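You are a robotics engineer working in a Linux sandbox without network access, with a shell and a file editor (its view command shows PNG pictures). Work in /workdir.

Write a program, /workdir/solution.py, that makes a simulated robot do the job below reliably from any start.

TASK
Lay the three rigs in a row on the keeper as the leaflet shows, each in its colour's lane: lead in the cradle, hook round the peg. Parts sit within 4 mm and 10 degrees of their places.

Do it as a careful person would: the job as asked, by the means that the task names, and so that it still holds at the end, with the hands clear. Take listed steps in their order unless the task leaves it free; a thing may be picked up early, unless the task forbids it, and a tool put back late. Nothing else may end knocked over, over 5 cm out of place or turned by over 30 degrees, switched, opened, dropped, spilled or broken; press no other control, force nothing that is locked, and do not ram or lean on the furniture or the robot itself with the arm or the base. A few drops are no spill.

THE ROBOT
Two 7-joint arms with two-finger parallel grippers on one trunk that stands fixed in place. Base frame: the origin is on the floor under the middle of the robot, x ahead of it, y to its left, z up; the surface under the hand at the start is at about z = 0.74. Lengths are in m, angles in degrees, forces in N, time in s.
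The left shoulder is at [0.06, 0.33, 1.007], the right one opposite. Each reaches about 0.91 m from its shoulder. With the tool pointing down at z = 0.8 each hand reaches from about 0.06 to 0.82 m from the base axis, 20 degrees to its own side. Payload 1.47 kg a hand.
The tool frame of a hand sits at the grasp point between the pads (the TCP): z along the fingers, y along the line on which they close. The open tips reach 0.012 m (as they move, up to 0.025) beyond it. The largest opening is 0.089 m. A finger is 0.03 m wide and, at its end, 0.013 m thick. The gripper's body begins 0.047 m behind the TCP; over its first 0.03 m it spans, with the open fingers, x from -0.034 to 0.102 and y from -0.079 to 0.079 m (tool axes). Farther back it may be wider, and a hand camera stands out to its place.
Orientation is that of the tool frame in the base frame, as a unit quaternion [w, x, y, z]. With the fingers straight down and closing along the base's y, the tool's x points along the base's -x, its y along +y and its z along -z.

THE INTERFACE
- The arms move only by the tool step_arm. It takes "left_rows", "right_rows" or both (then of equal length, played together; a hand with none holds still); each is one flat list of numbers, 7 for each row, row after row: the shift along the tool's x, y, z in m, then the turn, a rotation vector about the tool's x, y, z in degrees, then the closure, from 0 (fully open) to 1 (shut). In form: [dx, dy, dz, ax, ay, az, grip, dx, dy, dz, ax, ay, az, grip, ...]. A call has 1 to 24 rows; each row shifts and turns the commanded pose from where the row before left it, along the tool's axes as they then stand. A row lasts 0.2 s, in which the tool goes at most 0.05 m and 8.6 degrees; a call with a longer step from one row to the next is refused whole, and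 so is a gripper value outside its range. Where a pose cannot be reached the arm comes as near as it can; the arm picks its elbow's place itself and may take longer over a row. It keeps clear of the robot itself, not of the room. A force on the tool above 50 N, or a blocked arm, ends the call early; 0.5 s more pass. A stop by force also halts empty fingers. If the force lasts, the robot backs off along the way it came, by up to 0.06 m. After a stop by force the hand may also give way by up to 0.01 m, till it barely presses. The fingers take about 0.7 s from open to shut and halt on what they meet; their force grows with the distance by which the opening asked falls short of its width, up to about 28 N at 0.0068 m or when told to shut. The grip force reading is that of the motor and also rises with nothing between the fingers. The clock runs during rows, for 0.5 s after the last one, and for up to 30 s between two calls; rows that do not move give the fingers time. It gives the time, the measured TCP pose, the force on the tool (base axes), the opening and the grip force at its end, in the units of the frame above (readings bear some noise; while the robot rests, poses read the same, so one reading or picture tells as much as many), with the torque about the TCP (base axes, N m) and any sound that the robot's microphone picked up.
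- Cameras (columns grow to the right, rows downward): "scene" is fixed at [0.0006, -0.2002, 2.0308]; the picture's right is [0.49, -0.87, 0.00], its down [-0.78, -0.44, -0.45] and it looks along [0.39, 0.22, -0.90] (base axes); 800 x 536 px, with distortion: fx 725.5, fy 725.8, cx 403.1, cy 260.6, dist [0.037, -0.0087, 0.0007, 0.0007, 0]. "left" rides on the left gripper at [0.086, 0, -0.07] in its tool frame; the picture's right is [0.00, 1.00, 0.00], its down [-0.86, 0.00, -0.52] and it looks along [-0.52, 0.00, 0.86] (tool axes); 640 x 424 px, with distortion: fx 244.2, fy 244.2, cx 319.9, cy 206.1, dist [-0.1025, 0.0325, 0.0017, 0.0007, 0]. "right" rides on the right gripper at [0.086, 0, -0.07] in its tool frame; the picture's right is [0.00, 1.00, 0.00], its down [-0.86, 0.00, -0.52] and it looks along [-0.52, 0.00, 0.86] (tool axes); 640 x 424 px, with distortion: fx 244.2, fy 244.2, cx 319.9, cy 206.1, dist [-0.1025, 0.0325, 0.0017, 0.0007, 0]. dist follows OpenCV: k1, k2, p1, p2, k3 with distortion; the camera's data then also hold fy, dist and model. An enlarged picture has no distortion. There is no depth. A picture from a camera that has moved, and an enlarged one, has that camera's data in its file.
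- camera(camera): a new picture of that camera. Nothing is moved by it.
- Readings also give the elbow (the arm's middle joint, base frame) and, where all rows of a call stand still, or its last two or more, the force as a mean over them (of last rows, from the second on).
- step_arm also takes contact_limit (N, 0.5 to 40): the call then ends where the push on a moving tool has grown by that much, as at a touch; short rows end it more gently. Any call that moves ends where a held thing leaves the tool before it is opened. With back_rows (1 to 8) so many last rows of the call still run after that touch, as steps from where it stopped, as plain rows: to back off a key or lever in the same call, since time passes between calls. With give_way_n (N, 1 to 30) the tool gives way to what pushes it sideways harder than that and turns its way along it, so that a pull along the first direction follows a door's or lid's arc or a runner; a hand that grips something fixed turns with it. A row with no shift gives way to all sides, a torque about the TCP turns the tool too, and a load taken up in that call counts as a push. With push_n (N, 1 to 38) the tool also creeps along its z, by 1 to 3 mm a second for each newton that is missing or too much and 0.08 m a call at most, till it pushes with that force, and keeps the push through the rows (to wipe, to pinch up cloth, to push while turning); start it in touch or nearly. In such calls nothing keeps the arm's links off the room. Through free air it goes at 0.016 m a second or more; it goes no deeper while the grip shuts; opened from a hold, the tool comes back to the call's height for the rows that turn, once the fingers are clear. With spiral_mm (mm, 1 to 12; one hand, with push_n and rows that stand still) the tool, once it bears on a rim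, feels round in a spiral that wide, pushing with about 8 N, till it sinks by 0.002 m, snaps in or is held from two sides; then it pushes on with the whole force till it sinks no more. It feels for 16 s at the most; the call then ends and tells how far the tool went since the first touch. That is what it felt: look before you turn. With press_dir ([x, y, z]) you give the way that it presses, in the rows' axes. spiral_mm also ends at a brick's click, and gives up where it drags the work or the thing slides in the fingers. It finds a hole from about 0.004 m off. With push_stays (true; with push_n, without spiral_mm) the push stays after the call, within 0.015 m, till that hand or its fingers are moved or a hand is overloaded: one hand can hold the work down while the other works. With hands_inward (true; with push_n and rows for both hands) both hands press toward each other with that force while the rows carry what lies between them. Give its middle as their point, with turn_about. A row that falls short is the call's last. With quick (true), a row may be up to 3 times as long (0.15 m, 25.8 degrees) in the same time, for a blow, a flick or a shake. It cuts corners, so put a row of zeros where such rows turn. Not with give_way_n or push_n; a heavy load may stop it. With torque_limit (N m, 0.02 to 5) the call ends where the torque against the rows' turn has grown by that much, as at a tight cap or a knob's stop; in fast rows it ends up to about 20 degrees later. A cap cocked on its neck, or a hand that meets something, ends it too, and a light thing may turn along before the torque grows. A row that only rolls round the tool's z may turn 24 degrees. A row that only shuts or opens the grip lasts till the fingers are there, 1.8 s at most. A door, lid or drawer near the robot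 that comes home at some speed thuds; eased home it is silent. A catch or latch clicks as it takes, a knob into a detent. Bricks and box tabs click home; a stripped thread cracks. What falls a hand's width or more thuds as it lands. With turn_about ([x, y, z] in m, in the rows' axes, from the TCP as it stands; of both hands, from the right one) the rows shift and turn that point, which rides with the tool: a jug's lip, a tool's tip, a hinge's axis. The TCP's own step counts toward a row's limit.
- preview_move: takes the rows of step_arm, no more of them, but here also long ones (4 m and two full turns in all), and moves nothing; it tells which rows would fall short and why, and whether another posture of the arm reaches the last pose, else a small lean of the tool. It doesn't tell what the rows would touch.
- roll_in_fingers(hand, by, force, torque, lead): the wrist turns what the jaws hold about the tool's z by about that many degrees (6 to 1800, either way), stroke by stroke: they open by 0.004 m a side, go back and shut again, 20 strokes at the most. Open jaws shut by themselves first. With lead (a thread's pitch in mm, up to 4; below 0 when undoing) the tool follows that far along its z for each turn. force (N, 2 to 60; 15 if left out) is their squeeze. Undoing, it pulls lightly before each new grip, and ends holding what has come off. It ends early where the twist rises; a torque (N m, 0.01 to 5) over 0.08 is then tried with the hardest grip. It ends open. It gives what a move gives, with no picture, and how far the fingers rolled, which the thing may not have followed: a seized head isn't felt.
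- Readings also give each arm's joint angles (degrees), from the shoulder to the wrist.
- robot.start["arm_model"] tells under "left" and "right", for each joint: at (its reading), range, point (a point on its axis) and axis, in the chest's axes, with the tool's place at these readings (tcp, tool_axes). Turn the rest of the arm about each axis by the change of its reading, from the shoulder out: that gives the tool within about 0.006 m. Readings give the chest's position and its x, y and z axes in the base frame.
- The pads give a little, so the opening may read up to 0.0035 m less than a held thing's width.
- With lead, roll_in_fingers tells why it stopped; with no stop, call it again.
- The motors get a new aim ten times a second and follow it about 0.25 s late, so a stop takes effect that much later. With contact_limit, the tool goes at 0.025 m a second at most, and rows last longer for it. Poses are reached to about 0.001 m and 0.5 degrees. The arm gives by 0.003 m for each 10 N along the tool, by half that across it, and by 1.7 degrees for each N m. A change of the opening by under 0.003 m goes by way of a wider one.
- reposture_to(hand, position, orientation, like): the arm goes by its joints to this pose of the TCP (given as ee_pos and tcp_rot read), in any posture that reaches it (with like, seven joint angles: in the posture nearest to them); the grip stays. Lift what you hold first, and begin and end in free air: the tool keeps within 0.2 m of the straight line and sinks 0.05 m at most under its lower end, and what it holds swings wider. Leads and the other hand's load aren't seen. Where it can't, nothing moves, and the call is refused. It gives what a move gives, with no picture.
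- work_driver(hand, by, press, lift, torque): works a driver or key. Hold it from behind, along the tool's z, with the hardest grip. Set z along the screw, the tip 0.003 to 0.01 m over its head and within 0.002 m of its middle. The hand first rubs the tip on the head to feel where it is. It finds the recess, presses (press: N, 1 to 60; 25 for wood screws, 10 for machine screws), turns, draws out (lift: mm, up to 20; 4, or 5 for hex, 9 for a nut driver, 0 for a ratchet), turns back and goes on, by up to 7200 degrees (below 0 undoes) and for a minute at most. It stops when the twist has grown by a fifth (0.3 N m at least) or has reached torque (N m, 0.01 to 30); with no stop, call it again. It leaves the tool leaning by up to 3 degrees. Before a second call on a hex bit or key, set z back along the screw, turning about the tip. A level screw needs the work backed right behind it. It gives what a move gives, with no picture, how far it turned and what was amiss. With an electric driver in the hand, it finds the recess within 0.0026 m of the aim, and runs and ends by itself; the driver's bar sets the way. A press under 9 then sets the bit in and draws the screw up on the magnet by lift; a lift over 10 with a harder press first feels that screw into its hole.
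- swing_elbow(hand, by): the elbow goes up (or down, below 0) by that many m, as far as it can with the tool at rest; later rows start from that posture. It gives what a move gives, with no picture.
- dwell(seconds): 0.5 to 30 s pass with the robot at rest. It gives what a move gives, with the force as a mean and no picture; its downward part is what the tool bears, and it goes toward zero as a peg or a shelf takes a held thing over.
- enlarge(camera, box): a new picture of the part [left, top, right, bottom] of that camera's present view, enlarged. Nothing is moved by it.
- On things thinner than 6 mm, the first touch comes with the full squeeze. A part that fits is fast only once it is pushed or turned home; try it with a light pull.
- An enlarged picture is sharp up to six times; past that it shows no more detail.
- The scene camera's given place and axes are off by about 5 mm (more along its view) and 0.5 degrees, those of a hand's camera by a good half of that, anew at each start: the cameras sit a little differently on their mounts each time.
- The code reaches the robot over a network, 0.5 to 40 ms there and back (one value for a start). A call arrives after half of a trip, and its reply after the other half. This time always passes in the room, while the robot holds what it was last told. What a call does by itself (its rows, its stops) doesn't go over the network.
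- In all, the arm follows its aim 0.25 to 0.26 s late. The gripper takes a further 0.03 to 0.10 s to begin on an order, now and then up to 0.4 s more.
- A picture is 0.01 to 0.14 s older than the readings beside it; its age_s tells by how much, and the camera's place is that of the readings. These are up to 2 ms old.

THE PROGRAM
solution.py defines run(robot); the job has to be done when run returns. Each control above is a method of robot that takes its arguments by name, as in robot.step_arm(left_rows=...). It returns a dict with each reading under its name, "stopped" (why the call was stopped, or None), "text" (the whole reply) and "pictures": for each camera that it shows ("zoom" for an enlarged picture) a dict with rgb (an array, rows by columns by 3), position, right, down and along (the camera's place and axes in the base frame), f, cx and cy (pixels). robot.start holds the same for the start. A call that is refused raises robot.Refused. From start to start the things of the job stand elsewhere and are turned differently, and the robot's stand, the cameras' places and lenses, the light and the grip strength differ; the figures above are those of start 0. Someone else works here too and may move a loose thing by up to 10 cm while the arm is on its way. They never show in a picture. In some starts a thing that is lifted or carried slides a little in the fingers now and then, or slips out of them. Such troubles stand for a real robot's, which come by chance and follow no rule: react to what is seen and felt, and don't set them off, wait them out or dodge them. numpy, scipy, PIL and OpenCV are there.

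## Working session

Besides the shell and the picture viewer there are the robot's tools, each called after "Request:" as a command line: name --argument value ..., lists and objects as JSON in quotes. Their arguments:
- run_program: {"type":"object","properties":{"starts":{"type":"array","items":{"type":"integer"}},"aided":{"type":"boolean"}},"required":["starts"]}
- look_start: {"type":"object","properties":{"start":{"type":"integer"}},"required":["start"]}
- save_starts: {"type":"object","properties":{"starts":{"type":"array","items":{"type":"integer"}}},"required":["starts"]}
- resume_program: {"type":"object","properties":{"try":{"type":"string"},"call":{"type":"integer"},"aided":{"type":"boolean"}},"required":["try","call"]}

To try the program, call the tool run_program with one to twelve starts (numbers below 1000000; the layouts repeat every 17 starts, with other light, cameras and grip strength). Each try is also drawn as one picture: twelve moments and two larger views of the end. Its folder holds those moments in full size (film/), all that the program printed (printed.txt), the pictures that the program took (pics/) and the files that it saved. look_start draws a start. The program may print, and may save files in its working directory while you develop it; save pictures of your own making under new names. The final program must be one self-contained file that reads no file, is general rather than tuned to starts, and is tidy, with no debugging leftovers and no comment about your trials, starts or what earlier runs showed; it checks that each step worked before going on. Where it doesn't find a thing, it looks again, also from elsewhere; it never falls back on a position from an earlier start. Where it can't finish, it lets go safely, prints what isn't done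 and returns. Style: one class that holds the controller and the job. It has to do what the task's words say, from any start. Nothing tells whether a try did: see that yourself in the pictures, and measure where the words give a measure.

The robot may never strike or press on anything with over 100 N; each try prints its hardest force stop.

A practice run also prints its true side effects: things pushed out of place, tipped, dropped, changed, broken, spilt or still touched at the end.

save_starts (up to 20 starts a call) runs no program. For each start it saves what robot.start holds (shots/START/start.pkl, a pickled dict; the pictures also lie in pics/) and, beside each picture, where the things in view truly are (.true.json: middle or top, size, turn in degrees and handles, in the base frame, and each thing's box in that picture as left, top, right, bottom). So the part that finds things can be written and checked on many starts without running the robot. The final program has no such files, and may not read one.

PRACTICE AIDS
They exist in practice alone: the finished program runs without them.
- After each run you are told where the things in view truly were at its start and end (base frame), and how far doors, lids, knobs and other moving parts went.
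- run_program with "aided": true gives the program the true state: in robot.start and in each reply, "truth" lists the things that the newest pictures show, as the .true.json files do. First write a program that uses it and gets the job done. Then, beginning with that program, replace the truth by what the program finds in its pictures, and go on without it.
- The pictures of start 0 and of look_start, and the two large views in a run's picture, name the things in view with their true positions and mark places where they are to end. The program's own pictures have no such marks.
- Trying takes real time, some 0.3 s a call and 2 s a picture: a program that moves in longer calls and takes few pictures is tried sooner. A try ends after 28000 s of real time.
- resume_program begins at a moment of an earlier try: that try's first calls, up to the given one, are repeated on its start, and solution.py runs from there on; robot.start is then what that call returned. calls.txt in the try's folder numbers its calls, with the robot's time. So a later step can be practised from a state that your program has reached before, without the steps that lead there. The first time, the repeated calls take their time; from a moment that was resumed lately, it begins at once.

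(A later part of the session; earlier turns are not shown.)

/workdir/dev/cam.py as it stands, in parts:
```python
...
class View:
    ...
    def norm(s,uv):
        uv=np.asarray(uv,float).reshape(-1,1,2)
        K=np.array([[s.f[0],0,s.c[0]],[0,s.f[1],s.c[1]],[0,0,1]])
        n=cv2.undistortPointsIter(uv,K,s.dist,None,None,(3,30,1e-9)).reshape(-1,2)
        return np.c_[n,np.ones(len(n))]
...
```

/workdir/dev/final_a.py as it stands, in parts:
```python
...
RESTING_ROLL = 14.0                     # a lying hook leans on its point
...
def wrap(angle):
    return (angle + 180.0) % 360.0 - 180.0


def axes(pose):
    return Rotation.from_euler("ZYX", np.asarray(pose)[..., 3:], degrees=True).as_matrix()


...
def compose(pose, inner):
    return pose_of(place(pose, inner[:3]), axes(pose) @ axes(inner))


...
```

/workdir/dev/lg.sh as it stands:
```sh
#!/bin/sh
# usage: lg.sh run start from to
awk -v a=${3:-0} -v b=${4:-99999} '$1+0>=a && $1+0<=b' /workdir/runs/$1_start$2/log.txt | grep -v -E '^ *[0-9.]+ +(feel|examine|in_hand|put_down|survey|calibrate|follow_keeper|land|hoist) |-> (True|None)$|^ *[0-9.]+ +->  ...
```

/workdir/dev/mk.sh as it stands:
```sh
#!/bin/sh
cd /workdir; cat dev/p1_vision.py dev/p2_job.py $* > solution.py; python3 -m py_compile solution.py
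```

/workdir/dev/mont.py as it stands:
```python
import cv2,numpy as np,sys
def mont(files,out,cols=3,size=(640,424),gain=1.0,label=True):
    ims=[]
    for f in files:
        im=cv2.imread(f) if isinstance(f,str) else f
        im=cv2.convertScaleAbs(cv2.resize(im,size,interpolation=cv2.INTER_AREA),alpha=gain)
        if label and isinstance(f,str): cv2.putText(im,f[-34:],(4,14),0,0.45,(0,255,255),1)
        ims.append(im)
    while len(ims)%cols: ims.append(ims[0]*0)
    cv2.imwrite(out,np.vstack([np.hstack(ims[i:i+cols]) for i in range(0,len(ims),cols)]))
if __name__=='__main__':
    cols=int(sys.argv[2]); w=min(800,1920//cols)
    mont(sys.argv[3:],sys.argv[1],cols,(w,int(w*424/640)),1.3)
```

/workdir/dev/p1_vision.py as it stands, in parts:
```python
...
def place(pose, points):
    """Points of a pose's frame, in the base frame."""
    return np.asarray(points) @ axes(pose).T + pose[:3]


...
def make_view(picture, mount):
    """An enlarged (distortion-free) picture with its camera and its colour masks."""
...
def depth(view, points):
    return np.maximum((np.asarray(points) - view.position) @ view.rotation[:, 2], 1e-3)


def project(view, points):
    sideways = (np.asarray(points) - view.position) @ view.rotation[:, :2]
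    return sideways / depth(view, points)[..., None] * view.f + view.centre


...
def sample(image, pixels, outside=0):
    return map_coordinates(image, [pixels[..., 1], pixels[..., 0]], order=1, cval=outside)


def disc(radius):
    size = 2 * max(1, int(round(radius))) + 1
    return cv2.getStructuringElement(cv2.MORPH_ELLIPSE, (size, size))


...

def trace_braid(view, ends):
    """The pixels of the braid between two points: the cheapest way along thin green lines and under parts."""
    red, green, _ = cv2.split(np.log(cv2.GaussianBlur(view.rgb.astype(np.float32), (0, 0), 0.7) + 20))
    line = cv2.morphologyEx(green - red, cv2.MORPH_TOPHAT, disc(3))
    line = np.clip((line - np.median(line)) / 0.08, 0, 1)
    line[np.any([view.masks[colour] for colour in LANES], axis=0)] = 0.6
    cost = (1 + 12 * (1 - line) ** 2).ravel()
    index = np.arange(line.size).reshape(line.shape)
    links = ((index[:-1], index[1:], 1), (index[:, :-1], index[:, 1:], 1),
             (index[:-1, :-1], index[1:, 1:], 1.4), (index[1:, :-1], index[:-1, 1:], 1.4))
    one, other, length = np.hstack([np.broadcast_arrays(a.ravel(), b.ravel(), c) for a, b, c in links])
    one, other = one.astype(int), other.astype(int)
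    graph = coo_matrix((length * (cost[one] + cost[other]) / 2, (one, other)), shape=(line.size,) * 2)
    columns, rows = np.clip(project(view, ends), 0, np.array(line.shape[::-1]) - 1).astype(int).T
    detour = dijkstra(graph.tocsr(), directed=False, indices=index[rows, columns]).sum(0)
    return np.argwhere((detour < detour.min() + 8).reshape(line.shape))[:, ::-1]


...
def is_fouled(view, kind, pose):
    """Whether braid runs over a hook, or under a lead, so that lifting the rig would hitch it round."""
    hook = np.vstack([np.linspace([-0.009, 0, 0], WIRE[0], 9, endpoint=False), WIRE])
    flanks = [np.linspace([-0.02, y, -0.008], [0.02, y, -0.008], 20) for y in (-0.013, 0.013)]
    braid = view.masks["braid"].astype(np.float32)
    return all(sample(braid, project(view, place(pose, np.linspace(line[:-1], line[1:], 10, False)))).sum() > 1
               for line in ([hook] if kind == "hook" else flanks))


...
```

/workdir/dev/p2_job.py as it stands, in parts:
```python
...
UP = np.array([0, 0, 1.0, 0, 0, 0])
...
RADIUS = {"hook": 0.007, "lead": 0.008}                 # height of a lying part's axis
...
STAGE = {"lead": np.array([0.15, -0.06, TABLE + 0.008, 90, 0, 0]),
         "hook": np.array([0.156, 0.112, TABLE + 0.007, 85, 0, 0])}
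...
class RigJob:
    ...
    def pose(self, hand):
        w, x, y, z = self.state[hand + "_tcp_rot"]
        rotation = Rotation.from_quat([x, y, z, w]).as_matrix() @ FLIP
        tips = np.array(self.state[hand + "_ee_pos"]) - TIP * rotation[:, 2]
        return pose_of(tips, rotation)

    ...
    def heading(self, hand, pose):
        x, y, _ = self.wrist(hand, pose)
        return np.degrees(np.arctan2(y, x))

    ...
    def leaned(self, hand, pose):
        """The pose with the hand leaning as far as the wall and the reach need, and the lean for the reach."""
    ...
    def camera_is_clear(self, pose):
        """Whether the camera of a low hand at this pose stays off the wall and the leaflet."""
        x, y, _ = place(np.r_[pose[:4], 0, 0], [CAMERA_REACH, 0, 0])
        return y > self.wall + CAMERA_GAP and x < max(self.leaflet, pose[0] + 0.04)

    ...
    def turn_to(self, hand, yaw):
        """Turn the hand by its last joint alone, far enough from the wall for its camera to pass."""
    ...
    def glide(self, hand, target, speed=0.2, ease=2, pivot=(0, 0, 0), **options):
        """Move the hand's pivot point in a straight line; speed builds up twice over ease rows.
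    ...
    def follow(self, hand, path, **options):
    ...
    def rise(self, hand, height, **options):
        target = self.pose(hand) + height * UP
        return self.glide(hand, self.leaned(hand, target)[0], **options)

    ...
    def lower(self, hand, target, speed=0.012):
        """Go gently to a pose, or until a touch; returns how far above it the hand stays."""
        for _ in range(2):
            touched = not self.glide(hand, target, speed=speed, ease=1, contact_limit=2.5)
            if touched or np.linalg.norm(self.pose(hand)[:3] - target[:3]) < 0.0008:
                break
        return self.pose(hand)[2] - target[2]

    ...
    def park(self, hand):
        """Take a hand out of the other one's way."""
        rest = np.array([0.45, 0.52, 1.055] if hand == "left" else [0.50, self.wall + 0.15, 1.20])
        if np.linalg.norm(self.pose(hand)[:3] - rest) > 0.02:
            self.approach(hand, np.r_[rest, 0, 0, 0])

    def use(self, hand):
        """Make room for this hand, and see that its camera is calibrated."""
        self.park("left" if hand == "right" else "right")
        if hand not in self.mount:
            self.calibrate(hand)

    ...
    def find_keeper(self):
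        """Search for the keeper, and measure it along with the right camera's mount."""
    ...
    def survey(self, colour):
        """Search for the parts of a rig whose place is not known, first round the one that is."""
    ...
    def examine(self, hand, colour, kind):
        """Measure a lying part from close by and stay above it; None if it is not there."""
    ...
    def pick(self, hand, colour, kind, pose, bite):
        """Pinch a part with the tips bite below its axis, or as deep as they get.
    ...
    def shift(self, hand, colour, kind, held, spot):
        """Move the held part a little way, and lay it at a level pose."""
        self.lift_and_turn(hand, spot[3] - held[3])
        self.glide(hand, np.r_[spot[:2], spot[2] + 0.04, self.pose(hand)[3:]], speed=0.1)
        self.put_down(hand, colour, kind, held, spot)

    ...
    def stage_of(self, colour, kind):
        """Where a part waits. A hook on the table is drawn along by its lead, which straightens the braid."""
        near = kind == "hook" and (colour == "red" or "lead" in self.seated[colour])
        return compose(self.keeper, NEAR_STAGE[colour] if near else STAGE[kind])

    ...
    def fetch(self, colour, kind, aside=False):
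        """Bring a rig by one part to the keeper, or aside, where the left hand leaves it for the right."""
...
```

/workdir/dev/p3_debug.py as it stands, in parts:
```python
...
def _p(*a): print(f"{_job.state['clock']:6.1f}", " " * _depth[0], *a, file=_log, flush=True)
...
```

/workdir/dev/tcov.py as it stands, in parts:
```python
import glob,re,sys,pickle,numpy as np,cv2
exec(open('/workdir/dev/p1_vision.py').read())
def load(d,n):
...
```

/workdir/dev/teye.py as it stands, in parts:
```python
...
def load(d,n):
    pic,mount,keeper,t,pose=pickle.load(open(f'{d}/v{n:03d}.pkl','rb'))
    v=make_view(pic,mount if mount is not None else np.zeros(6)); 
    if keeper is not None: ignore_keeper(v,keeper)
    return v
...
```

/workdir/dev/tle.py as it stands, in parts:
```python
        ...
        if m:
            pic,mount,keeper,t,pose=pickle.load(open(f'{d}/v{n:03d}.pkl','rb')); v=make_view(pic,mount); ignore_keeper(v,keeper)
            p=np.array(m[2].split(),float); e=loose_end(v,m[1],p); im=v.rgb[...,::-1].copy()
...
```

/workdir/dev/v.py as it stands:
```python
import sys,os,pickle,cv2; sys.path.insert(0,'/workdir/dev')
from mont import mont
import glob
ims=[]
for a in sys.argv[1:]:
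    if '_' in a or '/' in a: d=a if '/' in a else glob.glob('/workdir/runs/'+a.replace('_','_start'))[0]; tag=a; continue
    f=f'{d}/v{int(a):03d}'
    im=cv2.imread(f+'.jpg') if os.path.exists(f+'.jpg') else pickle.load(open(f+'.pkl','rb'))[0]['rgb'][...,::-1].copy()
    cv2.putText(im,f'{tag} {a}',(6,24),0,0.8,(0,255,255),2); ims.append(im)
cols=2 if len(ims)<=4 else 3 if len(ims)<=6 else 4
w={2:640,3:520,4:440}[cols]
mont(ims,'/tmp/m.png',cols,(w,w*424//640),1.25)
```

```bash
cd /workdir; for s in 299 302; do echo == $s; grep -A6 -E "^ *[0-9.]+ +rub " runs/038_start$s/log.txt | grep -E "rub |follow " | sed -E 's/ +/ /g' | cut -c1-200; done
```

```text
== 299
 59.0 rub right hook [0.4194 -0.0055 0.7463 135.1 1.1 12.9] [-0.0073 -0.0291 0. ] 135.12838372490833
 62.7 follow right the force on the tool [0.4201 0.0023 0.7526 135.0 -0.0 -0.1] off [-1.1 0.6 3.3] F [0.2, -0.2, -0.9] w 0.0 J3 11.4 cr 0.000
 89.4 rub right hook [0.4125 -0.0136 0.7452 129.9 0.9 -107.2] [-0.0285 -0.0095 0. ] 129.85558679384042
 93.2 follow right the force on the tool [0.4187 -0.0110 0.7529 129.7 -0.1 0.2] off [-0.8 0.2 4.7] F [1.2, -1.0, 0.7] w 0.0 J3 12.9 cr 0.000
 98.0 follow right None [0.3887 -0.0230 0.7975 130.0 0.0 0.0] off [-3.4 -1.4 -0.7] F [0.3, 0.0, -0.5] w 0.0 J3 15.5 cr 0.000
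 215.8 rub right hook [0.5356 -0.2377 0.7581 102.0 -1.4 169.6] [ 0.0323 0.0068 -0. ] 11.953524330084988
 222.7 follow right the force on the tool [0.5275 -0.2399 0.7650 11.8 -0.2 -0.0] off [-0.1 -0.5 3.9] F [-0.1, -0.2, 0.0] w 0.0001 J3 -3.3 cr 0.022
 273.1 rub right hook [0.4483 -0.1766 0.7597 88.3 0.8 -4.8] [ 0.0013 0.0006 -0. ] 89.91304642189401
 277.1 follow right the force on the tool [0.4476 -0.1757 0.7650 89.6 -0.1 0.1] off [-0.4 1.1 2.3] F [-0.4, 0.3, 0.2] w 0.0001 J3 21.1 cr 0.029
 626.6 rub left hook [0.6566 0.2718 0.7471 300.6 -8.4 2.2] [0.0147 0.0262 0. ] 300.6253722184742
 630.1 follow left the force on the tool [0.6520 0.2649 0.7555 -59.5 -0.2 0.1] off [-0.9 -0.5 5.4] F [-0.3, 0.4, 0.8] w 0.0 J3 1.9 cr 0.000
 635.0 follow left None [0.6657 0.2916 0.7966 -59.5 -0.2 0.1] off [-2.2 0.8 -2.3] F [0.4, 0.7, 0.0] w 0.0 J3 2.0 cr 0.000
 718.5 rub right hook [0.4632 0.1318 0.7560 128.8 -0.2 -134.7] [ 0.0233 0.0188 -0. ] 128.79573871021663
 722.5 follow right the force on the tool [0.4565 0.1284 0.7619 129.1 0.2 0.2] off [-0.8 1.2 2.9] F [0.5, -0.4, -0.8] w 0.0 J3 5.3 cr 0.000
1046.1 rub right hook [0.6440 -0.1700 0.7474 95.9 1.8 165.8] [ 0.0328 0.0034 -0. ] 5.904066840291961
1054.5 follow right the force on the tool [0.6370 -0.1704 0.7532 6.0 -0.3 -0.0] off [1.3 0.4 2.8] F [0.0, 0.4, 0.9] w 0.0004 J3 -9.9 cr 0.000
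1068.2 rub right hook [0.6442 -0.1680 0.7468 89.3 1.5 165.2] [ 0.033 -0.0004 -0. ] -0.7131845199785687
1076.6 follow right the force on the tool [0.6379 -0.1690 0.7532 -0.8 -0.3 -0.1] off [ 2. -1. 3.4] F [-0.4, -0.8, 0.3] w 0.0003 J3 -10.7 cr 0.000
1079.2 follow right the force on the tool [0.6573 -0.1700 0.7529 -0.7 -0.2 -0.1] off [-13.6 -0.6 -0.3] F [0.9, 0.4, -0.2] w 0.0003 J3 -10.5 cr 0.000
1089.5 rub right hook [0.6514 -0.1718 0.7465 71.5 -0.8 -105.9] [ 0.0301 -0.0101 -0. ] -18.49528469356993
1098.0 follow right the force on the tool [0.6436 -0.1694 0.7528 -18.4 0.0 0.2] off [-0.3 -0.1 3.3] F [-0.2, -0.6, -0.9] w 0.0 J3 -9.4 cr 0.000
1150.3 rub right hook [0.5584 -0.1762 0.7601 88.4 1.9 -5.8] [ 0.0013 -0.0001 -0. ] 89.91306360197729
1154.4 follow right the force on the tool [0.5592 -0.1759 0.7654 90.0 -0.3 0.0] off [1.2 0.3 2.3] F [0.5, 0.3, 1.3] w 0.0003 J3 -0.2 cr 0.001
== 302
 270.1 rub right hook [0.4472 -0.1766 0.7592 89.6 0.7 -3.0] [ 0.0009 -0.0003 -0. ] 90.04222313488769
 274.1 follow right the force on the tool [0.4474 -0.1767 0.7651 90.0 0.1 0.1] off [ 0.4 -0.3 2.9] F [0.2, 0.7, 0.0] w 0.0 J3 5.3 cr 0.011
 722.6 rub right hook [0.6214 -0.1801 0.7477 274.9 2.0 2.9] [0.028 0.0107 0. ] 274.86760410472476
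 726.8 follow right the force on the tool [0.6147 -0.1825 0.7530 -84.8 -0.2 -0.0] off [0.3 0.3 2.3] F [-0.6, -0.3, 2.0] w 0.0 J3 -3.3 cr 0.000
 842.0 rub right hook [0.6475 -0.1730 0.7465 91.8 2.7 165.7] [ 0.033 0.001 -0. ] 1.75456529141384
 849.3 follow right the force on the tool [0.6390 -0.1734 0.7528 1.7 -0.2 -0.0] off [-0.3 -0.2 3.3] F [-0.1, 0.2, -0.1] w 0.0 J3 -0.1 cr 0.000
 863.8 rub right hook [0.6591 -0.1754 0.7463 74.0 0.4 284.3] [ 0.0234 -0.0067 -0. ] -16.021248260218044
 871.3 follow right the force on the tool [0.6534 -0.1738 0.7528 -16.1 0.1 0.2] off [ 0.1 -0.1 3.5] F [0.1, -0.5, 0.3] w 0.0001 J3 2.0 cr 0.000
 902.7 rub right hook [0.6412 -0.1789 0.7465 123.2 -0.3 166.1] [ 0.0276 0.0181 -0. ] 33.19671832190876
 908.2 follow right the force on the tool [0.6349 -0.1828 0.7530 33.2 0.2 0.1] off [0.6 0.6 3.5] F [0.3, -0.1, 0.5] w 0.0001 J3 -4.0 cr 0.000
 912.3 follow right the force on the tool [0.6615 -0.1660 0.7533 33.1 0.0 -0.1] off [ -0.7 0.6 -44.5] F [0.0, 0.7, 0.4] w 0.0001 J3 -3.7 cr 0.000
 921.4 rub right hook [0.6331 -0.1691 0.7473 81.6 -0.3 161.9] [ 0.0326 -0.0048 -0. ] -8.375690733691513
 930.7 follow right the force on the tool [0.6252 -0.1675 0.7531 -8.5 0.1 -0.0] off [0.2 0.4 2.8] F [-0.6, 0.1, 0.3] w 0.0 J3 -10.4 cr 0.000
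 935.5 follow right None [0.6571 -0.1731 0.7954 -8.0 -0.1 0.0] off [-0.7 -0.5 -2.9] F [0.3, -0.2, -0.1] w 0.0 J3 -10.5 cr 0.000
 944.2 rub right hook [0.6510 -0.1718 0.7464 81.8 0.2 -44.9] [ 0.0167 -0.0024 -0. ] -8.191958198101261
 952.0 follow right the force on the tool [0.6453 -0.1718 0.7528 -8.1 0.1 0.4] off [-1.6 -0.6 3.4] F [0.1, -0.6, -0.9] w 0.0 J3 0.9 cr 0.000
```

```bash
cd /workdir; python3 - <<'EOF'
import glob,re,collections
R=collections.defaultdict(lambda:[0,0,0,[],set()])
for d in sorted(glob.glob('runs/0[2-3]*_start*')):
    try: L=open(d+'/log.txt').read().split('\n')
    except: continue
    run=d[5:8]; r=R[run]; r[0]+=1
    s=open(d+'/solution.py').read(); r[4]|=set(re.findall(r'push_n=[\d.]+',s))
    for i,l in enumerate(L):
        if re.match(r' *[\d.]+ +rub ',l):
            r[1]+=1; r[2]+= 'roll_over' in L[i-1]
            n=0
            for m in L[i+1:i+8]:
                if '->' in m: break
                n+= 'the force on' in m
            if n>1: r[3].append(d.split('start')[1]+'@'+l.split()[0]+('R' if 'roll_over' in L[i-1] else 'd' if 'drag' in L[i-1] else 'n'))
for k,v in R.items(): print(k,v)
EOF
```

```text
020 [3, 3, 1, [], {'push_n=3.5'}]
021 [4, 32, 6, [], {'push_n=3.5'}]
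022 [4, 15, 8, [], {'push_n=3.5'}]
023 [4, 27, 7, [], {'push_n=3.5'}]
024 [1, 0, 0, [], {'push_n=3.5'}]
025 [3, 16, 4, [], {'push_n=3.5'}]
026 [4, 0, 0, [], {'push_n=3.5'}]
027 [12, 43, 12, [], {'push_n=3.5'}]
028 [4, 15, 0, [], {'push_n=3.5'}]
029 [4, 0, 0, [], {'push_n=3.5'}]
030 [6, 40, 8, [], {'push_n=3.5'}]
031 [3, 15, 0, [], {'push_n=3.5'}]
032 [12, 16, 4, [], {'push_n=3.5'}]
033 [4, 19, 2, [], {'push_n=3.5'}]
034 [12, 16, 8, [], {'push_n=3.5'}]
035 [12, 44, 8, ['112@742.9d', '115@689.3R'], {'push_n=3.5'}]
038 [12, 53, 14, ['299@1068.2R', '302@902.7R'], {'push_n=3.5'}]
```

```bash
cd /workdir; python3 dev/v.py 038_326 92 93 94 95 100 101 102 103 106 112 113 114
```

```text
(no output)
```

View /tmp/m.png

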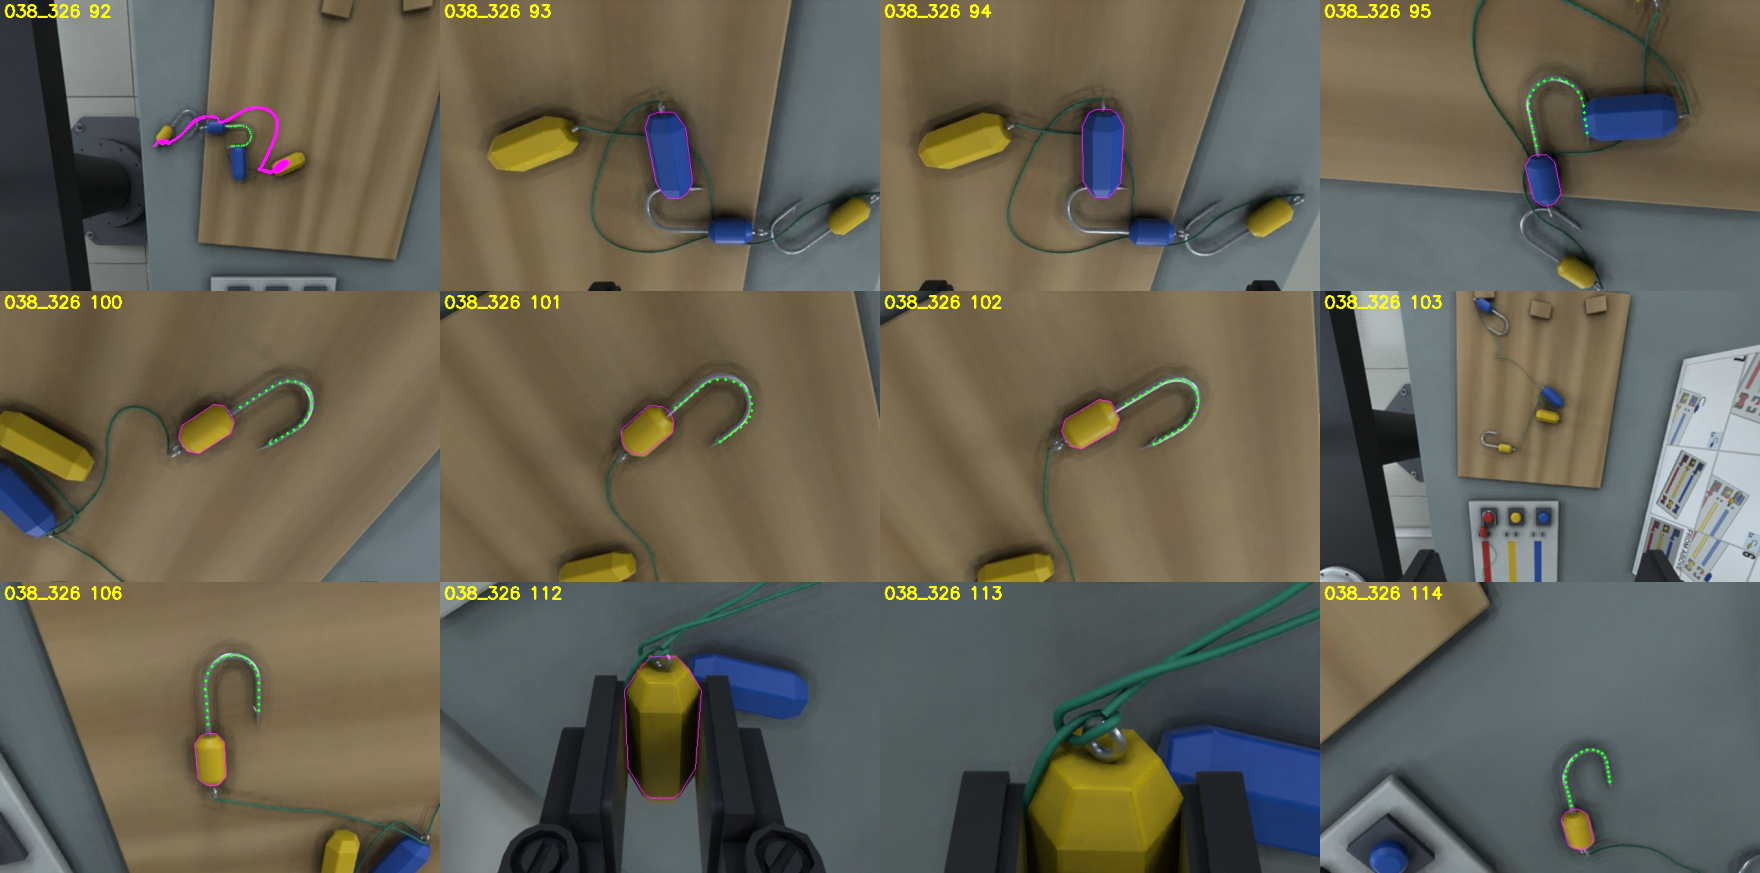

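```bash
cd /workdir; W=200 dev/lg.sh 038 326 940 1030; grep -n "ACROSS" runs/*/log.txt | cut -c1-70 | tr '\n' ';' | head -c 2500; echo; grep -c draw_back runs/*/log.txt | grep -v ':0' | tr '\n' ' '; cat dev/raw.py
```

```text
940 fit [88, 89] red lead [.3982 -.4000 .7595 268.7 -0.5 -1.3] m0.20 w1.00 TRUE [ .398 -.397 0.76 ] 89 t180
952 -> {'hook': '[.3143 .0743 .7508 45.4 4.2 16.5]', 'lead': '[.4700 .0407 .7608 -160.2 -2.3 14.0]'}
956 ON 92 hook
956 draw_back blue
967 fit [93, 94] blue lead [.4070 .0400 .7567 93.6 2.2 0.3] m0.24 w1.00 TRUE [.407 .037 .758] -86 t2
967 fetch blue hook
976 fit [95, 96] blue hook [.3780 .0816 .7563 2.9 1.6 16.4] m0.24 w0.78 TRUE [.3783 .0823 .754 ] 3 t13
976 fit [95, 96] blue hook [.3780 .0816 .7563 2.9 1.6 16.3] m0.24 w0.78 TRUE [.3783 .0823 .754 ] 3 t13
976 fit [95, 96] blue hook [.3780 .0816 .7563 2.9 1.6 16.3] m0.24 w0.78 TRUE [.3783 .0823 .754 ] 3 t13
976 pick right blue hook [.3780 .0816 .7563 2.9 1.6 16.3] .005
982 fol touch [.3780 .0821 .7528 3.0 0.7 7.2] off [ 0.1 -0.1 1.4] F [0.3, 0.0, 0.9] w .0229 J3 4.8 cr .000
985 -> [.0001 .0000 .0035 0.0 0.8 9.2] None
985 layout free right hook way 135 [.549 .035 .749] [.4155 .1700 .7558 134.7 0.0 0.0]
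1019 fol touch [.4152 .1703 .7530 134.6 -0.6 4.7] off [-0.1 0.6 12.7] F [-0.5, -0.7, 0.3] w .0138 J3 2.3 cr .000
runs/029_start20/log.txt:11:  46.2    ACROSS 11;runs/029_start37/log.txt:11:  51.0    ACROSS 11;runs/029_start54/log.txt:11:  50.1    ACROSS 11;runs/029_start71/log.txt:11:  51.0    ACROSS 11;runs/030_start46/log.txt:255: 695.0    ACROSS 95;runs/030_start47/log.txt:300: 739.4    ACROSS 89;runs/030_start47/log.txt:315: 799.8    ACROSS 99;runs/031_start51/log.txt:213: 624.8    ACROSS 90;runs/031_start56/log.txt:314: 821.0    ACROSS 84;runs/034_start105/log.txt:210: 533.4    ACROSS 56;runs/035_start114/log.txt:73: 226.8    ACROSS 31;runs/035_start117/log.txt:149: 620.6    ACROSS 110;runs/038_start309/log.txt:220: 590.5    ACROSS 61;runs/038_start326/log.txt:826:2100.4    ACROSS 227;
runs/029_start20/log.txt:1 runs/029_start37/log.txt:1 runs/029_start54/log.txt:1 runs/029_start71/log.txt:1 runs/030_start45/log.txt:1 runs/030_start46/log.txt:1 runs/032_start62/log.txt:1 runs/032_start88/log.txt:1 runs/034_start105/log.txt:1 runs/035_start113/log.txt:1 runs/035_start114/log.txt:1 runs/038_start300/log.txt:1 runs/038_start309/log.txt:1 runs/038_start326/log.txt:1 # raw views side by side: raw.py out run n [n ...]
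import sys,pickle,cv2,numpy as np
ims=[]
run=sys.argv[1]
for a in sys.argv[2:]:
    if '_' in a: run=a; continue
    r,s=run.split('_')
    p=pickle.load(open(f'/workdir/runs/{r}_start{s}/v{int(a):03d}.pkl','rb'))[0]['rgb'][...,::-1]
    p=cv2.resize(p,(900,int(900*p.shape[0]/p.shape[1])),interpolation=cv2.INTER_CUBIC)[:596]
    p=np.pad(p,((0,596-p.shape[0]),(0,0),(0,0))).copy()
    cv2.putText(p,f'{run} {a}',(5,20),0,0.6,(0,255,255),2); ims.append(p)
if len(ims)%2: ims.append(np.zeros_like(ims[0]))
cv2.imwrite('/tmp/m.png',np.vstack([np.hstack(ims[i:i+2]) for i in range(0,len(ims),2)]))
```

```bash
cd /workdir; cat > dev/t_across.py <<'EOF'
# is_fouled for leads on all draw_back looks
import sys,re,glob,pickle,cv2,numpy as np
exec(open('/workdir/dev/p1_vision.py').read())
ims=[]
for f in sorted(glob.glob('/workdir/runs/0[23]*_start*/log.txt')):
    L=open(f).read().split('\n')
    for i,l in enumerate(L):
        if re.match(r' *[\d.]+ +draw_back',l):
            for m in L[i:i+8]:
                g=re.search(r'fit \[([\d, ]+)\] (\w+) lead \[([^]]*)\]',m)
                if g:
                    d=f[:-8]; pose=np.array([float(x) for x in g[3].split()])
                    n=int(g[1].split(',')[-1])
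                    try: pic,mount,keeper,t,hp=pickle.load(open(f'{d}/v{n:03d}.pkl','rb'))
                    except Exception as e: print(d,'no pkl'); break
                    v=make_view(pic,mount if mount is not None else np.zeros(6))
                    r=is_fouled(v,'lead',pose)
                    im=v.rgb[...,::-1].copy(); im[v.masks['braid']]=(255,0,255)
                    for y in(-.013,.013):
                        a,b=project(v,place(pose,[[-.02,y,-.008],[.02,y,-.008]])).astype(int); cv2.line(im,tuple(map(int,a)),tuple(map(int,b)),(0,255,255),1)
                    c=project(v,pose[:3]).astype(int); im=np.pad(im,((200,200),(200,200),(0,0)))[c[1]+50:c[1]+350,c[0]+50:c[0]+350].copy()
                    cv2.putText(im,f"{d.split('/')[-1].replace('start','')} {n} {r}",(4,18),0,0.55,(0,255,255),2); ims.append(im); break
while len(ims)%5: ims.append(0*ims[0])
cv2.imwrite('/tmp/m.png',np.vstack([np.hstack(ims[i:i+5]) for i in range(0,len(ims),5)]))
EOF
python3 dev/t_across.py
```

```text
(no output)
```

View /tmp/m.png

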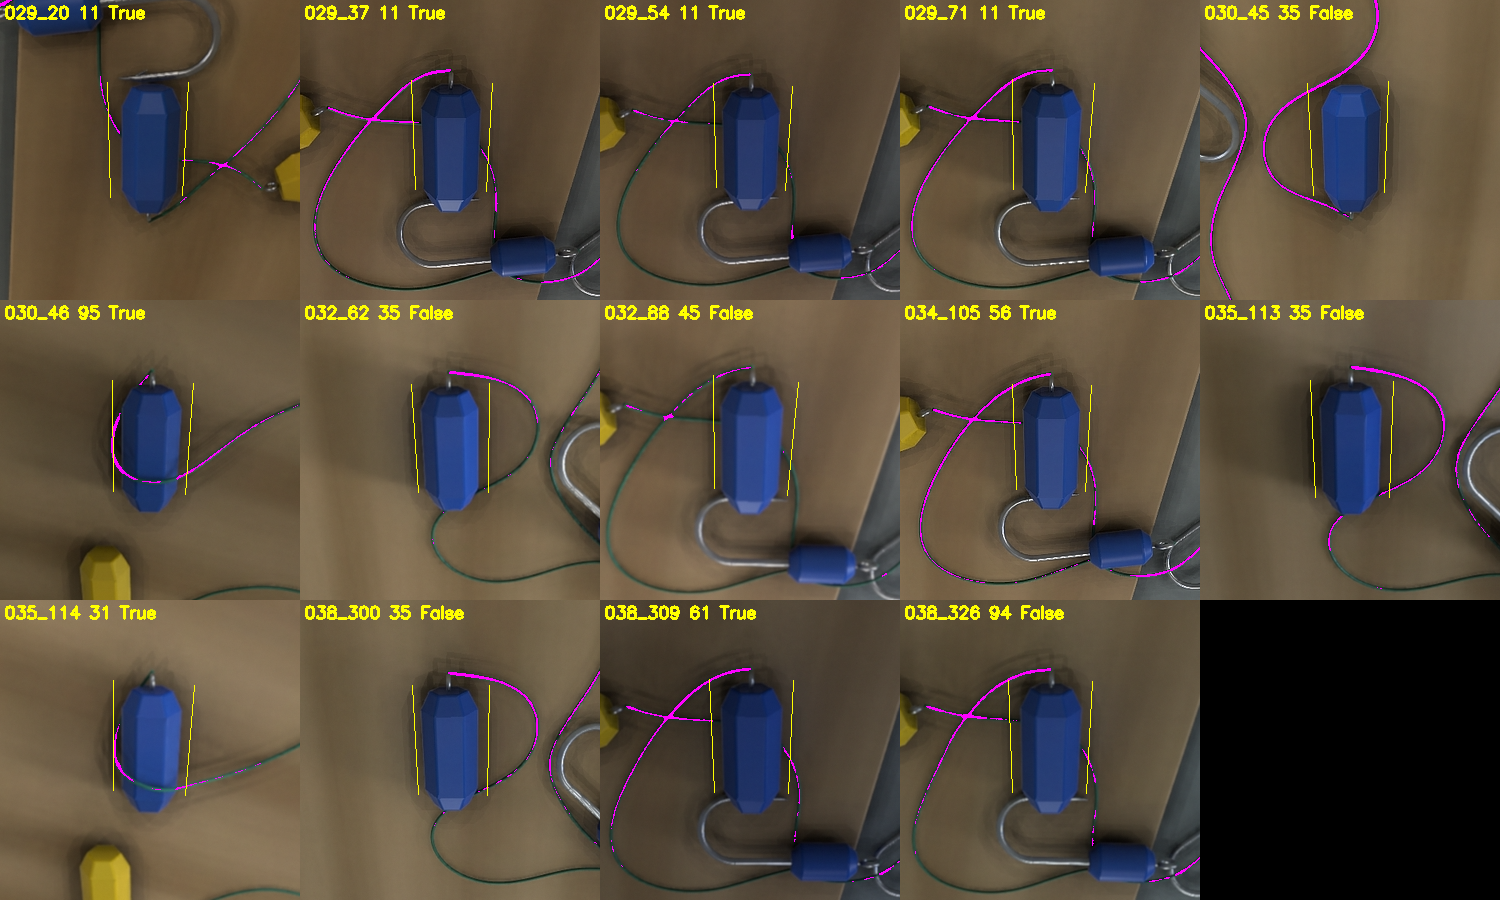

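```bash
cd /workdir; cat > dev/t_across2.py <<'EOF'
import sys,re,glob,pickle,cv2,numpy as np
exec(open('/workdir/dev/p1_vision.py').read())
def cases(pat,kind):
  for f in sorted(glob.glob('/workdir/runs/0[23]*_start*/log.txt')):
    L=open(f).read().split('\n')
    for i,l in enumerate(L):
        if re.match(r' *[\d.]+ +'+pat,l):
            for m in L[i:i+8]:
                g=re.search(r'fit \[([\d, ]+)\] (\w+) '+kind+r' \[([^]]*)\]',m)
                if g:
                    d=f[:-8]; pose=np.array([float(x) for x in g[3].split()]); n=int(g[1].split(',')[-1])
                    try: pic,mount,keeper,t,hp=pickle.load(open(f'{d}/v{n:03d}.pkl','rb'))
                    except Exception: break
                    yield d.split('/')[-1].replace('start','')+f' {n}',make_view(pic,mount if mount is not None else np.zeros(6)),pose; break
for name,v,pose in cases('draw_back','lead'):
    red, green, _ = cv2.split(np.log(cv2.GaussianBlur(v.rgb.astype(np.float32), (0, 0), 0.7) + 20))
    scale=v.f/depth(v,pose[:3]); th=cv2.morphologyEx(green-red,cv2.MORPH_TOPHAT,disc(3))
    out=[]
    for y in(-.013,.013):
        px=project(v,place(pose,np.linspace([-.02,y,-.008],[.02,y,-.008],200)))
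        a,b=sample(th,px),sample(green-red,px)
        out.append('th %.2f med %.2f abs %.2f'%(a.max(),np.median(a),b.max()))
    print(name,'%.0f'%scale,out,is_fouled(v,'lead',pose))
EOF
python3 dev/t_across2.py
```

```text
029_20 11 3066 ['th 0.42 med 0.00 abs 0.31', 'th 0.41 med 0.00 abs 0.31'] True
029_37 11 3032 ['th 0.45 med 0.01 abs 0.38', 'th 0.37 med 0.00 abs 0.29'] True
029_54 11 2937 ['th 0.35 med 0.00 abs 0.31', 'th 0.38 med 0.00 abs 0.30'] True
029_71 11 3079 ['th 0.41 med 0.00 abs 0.40', 'th 0.38 med 0.00 abs 0.33'] True
030_45 35 3055 ['th 0.46 med 0.00 abs 0.44', 'th 0.01 med 0.00 abs -0.10'] False
030_46 95 3063 ['th 0.43 med 0.01 abs 0.43', 'th 0.34 med 0.00 abs 0.37'] True
032_62 35 2971 ['th 0.02 med 0.00 abs -0.08', 'th 0.31 med 0.00 abs 0.24'] False
032_88 45 3186 ['th 0.27 med 0.00 abs 0.28', 'th 0.31 med 0.00 abs 0.27'] False
034_105 56 2924 ['th 0.45 med 0.00 abs 0.44', 'th 0.40 med 0.00 abs 0.31'] True
035_113 35 3138 ['th 0.02 med 0.01 abs -0.08', 'th 0.34 med 0.00 abs 0.30'] False
035_114 31 3050 ['th 0.38 med 0.01 abs 0.36', 'th 0.34 med 0.00 abs 0.35'] True
038_300 35 2936 ['th 0.01 med 0.00 abs -0.08', 'th 0.34 med 0.00 abs 0.29'] False
038_309 61 3134 ['th 0.35 med 0.00 abs 0.38', 'th 0.34 med 0.01 abs 0.30'] True
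038_326 94 3141 ['th 0.23 med 0.01 abs 0.28', 'th 0.35 med 0.00 abs 0.34'] False
```

```bash
cd /workdir; cp dev/p1_vision.py dev/p1_c12a.py; python3 - <<'EOF'
s=open('dev/p1_vision.py').read()
def rep(a,b):
    global s
    assert s.count(a)==1,a
    s=s.replace(a,b)
rep('''def trace_braid(view, ends):
    """The pixels of the braid between two points: the cheapest way along thin green lines and under parts."""
    red, green, _ = cv2.split(np.log(cv2.GaussianBlur(view.rgb.astype(np.float32), (0, 0), 0.7) + 20))
    line = cv2.morphologyEx(green - red, cv2.MORPH_TOPHAT, disc(3))
''','''def green_lines(view):
    """For each pixel on a thin line, how much greener it is than what lies beside that line."""
    red, green, _ = cv2.split(np.log(cv2.GaussianBlur(view.rgb.astype(np.float32), (0, 0), 0.7) + 20))
    return cv2.morphologyEx(green - red, cv2.MORPH_TOPHAT, disc(3))


def trace_braid(view, ends):
    """The pixels of the braid between two points: the cheapest way along thin green lines and under parts."""
    line = green_lines(view)
''')
rep('''    braid = view.masks["braid"].astype(np.float32)
    return all(''','''    braid = (view.masks["braid"] if kind == "hook" else green_lines(view) > 0.12).astype(np.float32)
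    return all(''')
open('dev/p1_vision.py','w').write(s)
EOF
python3 dev/t_across2.py | awk '{print $1,$2,$NF}' | tr '\n' ';'; echo; diff <(sed '/development only/,$d' runs/034_start100/solution.py) <(sed '/development only/,$d' runs/035_start112/solution.py) | head -120
```

```text
029_20 11 True;029_37 11 True;029_54 11 True;029_71 11 True;030_45 35 False;030_46 95 True;032_62 35 False;032_88 45 True;034_105 56 True;035_113 35 False;035_114 31 True;038_300 35 False;038_309 61 True;038_326 94 True;
740c740,744
<         return min((0, 15, -15), key=lambda swivel: self.crowding(hand, poses, swivel) + 3e-4 * abs(swivel))
---
>         return min((0, 15, -15, 30), key=lambda swivel: self.crowding(hand, poses, swivel) + 3e-5 * swivel ** 2)
> 
>     def next_swivel(self, hand, poses):
>         """The same, as far as one move may change it without bulging much."""
>         return np.clip(self.swivel_for(hand, poses), self.swivel(hand) - 24, self.swivel(hand) + 24)
745c749
<             now > 0.05 and now > self.crowding(hand, poses, self.swivel_for(hand, poses)) + 0.01)
---
>             now > 0.05 and now > self.crowding(hand, poses, self.swivel_for(hand, poses)) + 0.005)
771,772c775,776
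<         path = np.linspace(np.r_[start, self.swivel(hand)], np.r_[end, swivel], legs + 1)
<         return all(self.reposture(hand, each[:6], each[6]) for each in path[1:])
---
>         return (all(self.reposture(hand, pose, self.next_swivel(hand, [pose]))
>                     for pose in np.linspace(start, end, legs + 1)[1:-1]) and self.reposture(hand, end, swivel))
790,791c794
<                 now = self.swivel(hand)
<                 self.travel(hand, poses[0], np.clip(self.swivel_for(hand, poses), now - 24, now + 24))
---
>                 self.travel(hand, poses[0], self.next_swivel(hand, poses))
861a865
>             self.mind_elbow(hand, out)
999c1003
<         """Where the held part now sits in the hand's frame; the fingers keep it in their middle."""
---
>         """Where the held part now sits in the hand's frame; the fingers keep it straight and in their middle."""
1005c1009
<                 return relative(self.pose(hand), fit.pose) * [1, 0, 1, 1, 1, 1]
---
>                 return np.where([1, 0, 1, 0, 1, 1], relative(self.pose(hand), fit.pose), held)
1369a1374
>         caught, self.nudges = True, 0
1373c1378
<             self.lower("right", hand_pose() - 0.001 * UP, speed=0.008)
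---
>             caught = self.lower("right", hand_pose() - 0.001 * UP, speed=0.008) > 0.003
1375,1376c1380
<         self.nudges = 0
<         if self.check(colour, kind) and kind == "lead" and abs(self.at[colour][kind][5]) > 5:
---
>         if self.check(colour, kind) and (caught or kind == "lead" and abs(self.at[colour][kind][5]) > 5):
1418c1422
<             if not self.follow_keeper(self.look_down("right", self.keeper[:3], 0.15, (0, 0.03, 0.34), 90, -26)):
---
>             if not self.follow_keeper(self.look_down("right", self.keeper[:3], 0.12, (0, 0.11, 0.21), 90, -3)):
```

```bash
cd /workdir; cat > dev/p11_roll.py <<'EOF'

VARIANTS=[(-0.002,3.5),(-0.0055,3.5),(-0.002,2.0)]
def TEST(job):
    job.park("left"); job.find_keeper()
    colour="red"
    job.stage_of=lambda c,k: compose(job.keeper, STAGE[k])
    for i in range(8):
        if len(job.at[colour])<2: job.survey(colour)
        if job.fetch(colour,"hook") and np.linalg.norm(job.at[colour]["hook"][:3]-job.stage_of(colour,"hook")[:3])<0.03: break
    job.use("right")
    for i in range(42):
        if job.state["clock"]>1050: break
        if "hook" not in job.at[colour]: job.survey(colour)
        if "hook" not in job.at[colour]: break
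        pose=job.examine("right",colour,"hook")
        if pose is None: _p("RES none"); continue
        _p("STATE %.0f %.0f"%(pose[5]%360,pose[3]%360))
        spot=job.stage_of(colour,"hook")
        if np.linalg.norm(pose[:2]-spot[:2])>0.04 or abs(wrap(pose[3]-spot[3]))>50:
            held,_=job.pick("right",colour,"hook",pose,0.004)
            if held is not None: job.shift("right",colour,"hook",held,spot)
            _p("RESET"); continue
        off,push=VARIANTS[i%3]
        r=pose[5]%360
        turn=min((RESTING_ROLL-r)%360,125) if 120<r<325 else -125
        stroke=-2*RADIUS["hook"]*np.radians(turn+10*np.sign(turn))*axes(np.r_[pose[:4],0,0])[:,1]
        yaw=min(pose[3]+90,pose[3]-90,key=lambda yaw: abs(wrap(yaw-job.heading("right",pose)))+180*(not job.camera_is_clear(np.r_[pose[:3],yaw,0,0])))
        p=np.r_[place(pose,[off,0,0]),pose[3:]]; hand="right"; self=job
        start=self.leaned(hand,np.r_[p[:3]-stroke/4+[0,0,RADIUS["hook"]],yaw,0,0])[0]
        self.closure[hand]=1.0; self.turn_to(hand,yaw); s1=s2=None
        if self.glide(hand,start+0.016*UP,speed=0.06) and self.lower(hand,start-0.004*UP)<0.010:
            shares=np.linspace(0,1,8+int(np.linalg.norm(stroke)/0.005))
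            self.follow(hand,self.pose(hand)+np.outer(shares,np.r_[stroke,0,0,0]),push_n=push,contact_limit=15)
            s1=self.state["stopped"]
        else: s1="NOTOUCH"
        self.rise(hand,0.045,speed=0.08); s2=self.state["stopped"]
        self.closure[hand]=0.0
        _p("ROLL",i%3,"%.0f"%r,"%.0f"%turn,"|",s1,"|",s2)
        job.at[colour]["hook"]=np.r_[pose[:3]+stroke/2,pose[3],0,pose[5]+turn]
EOF
dev/mk.sh dev/p3_debug.py dev/p11_roll.py
```

```text
(no output)
```

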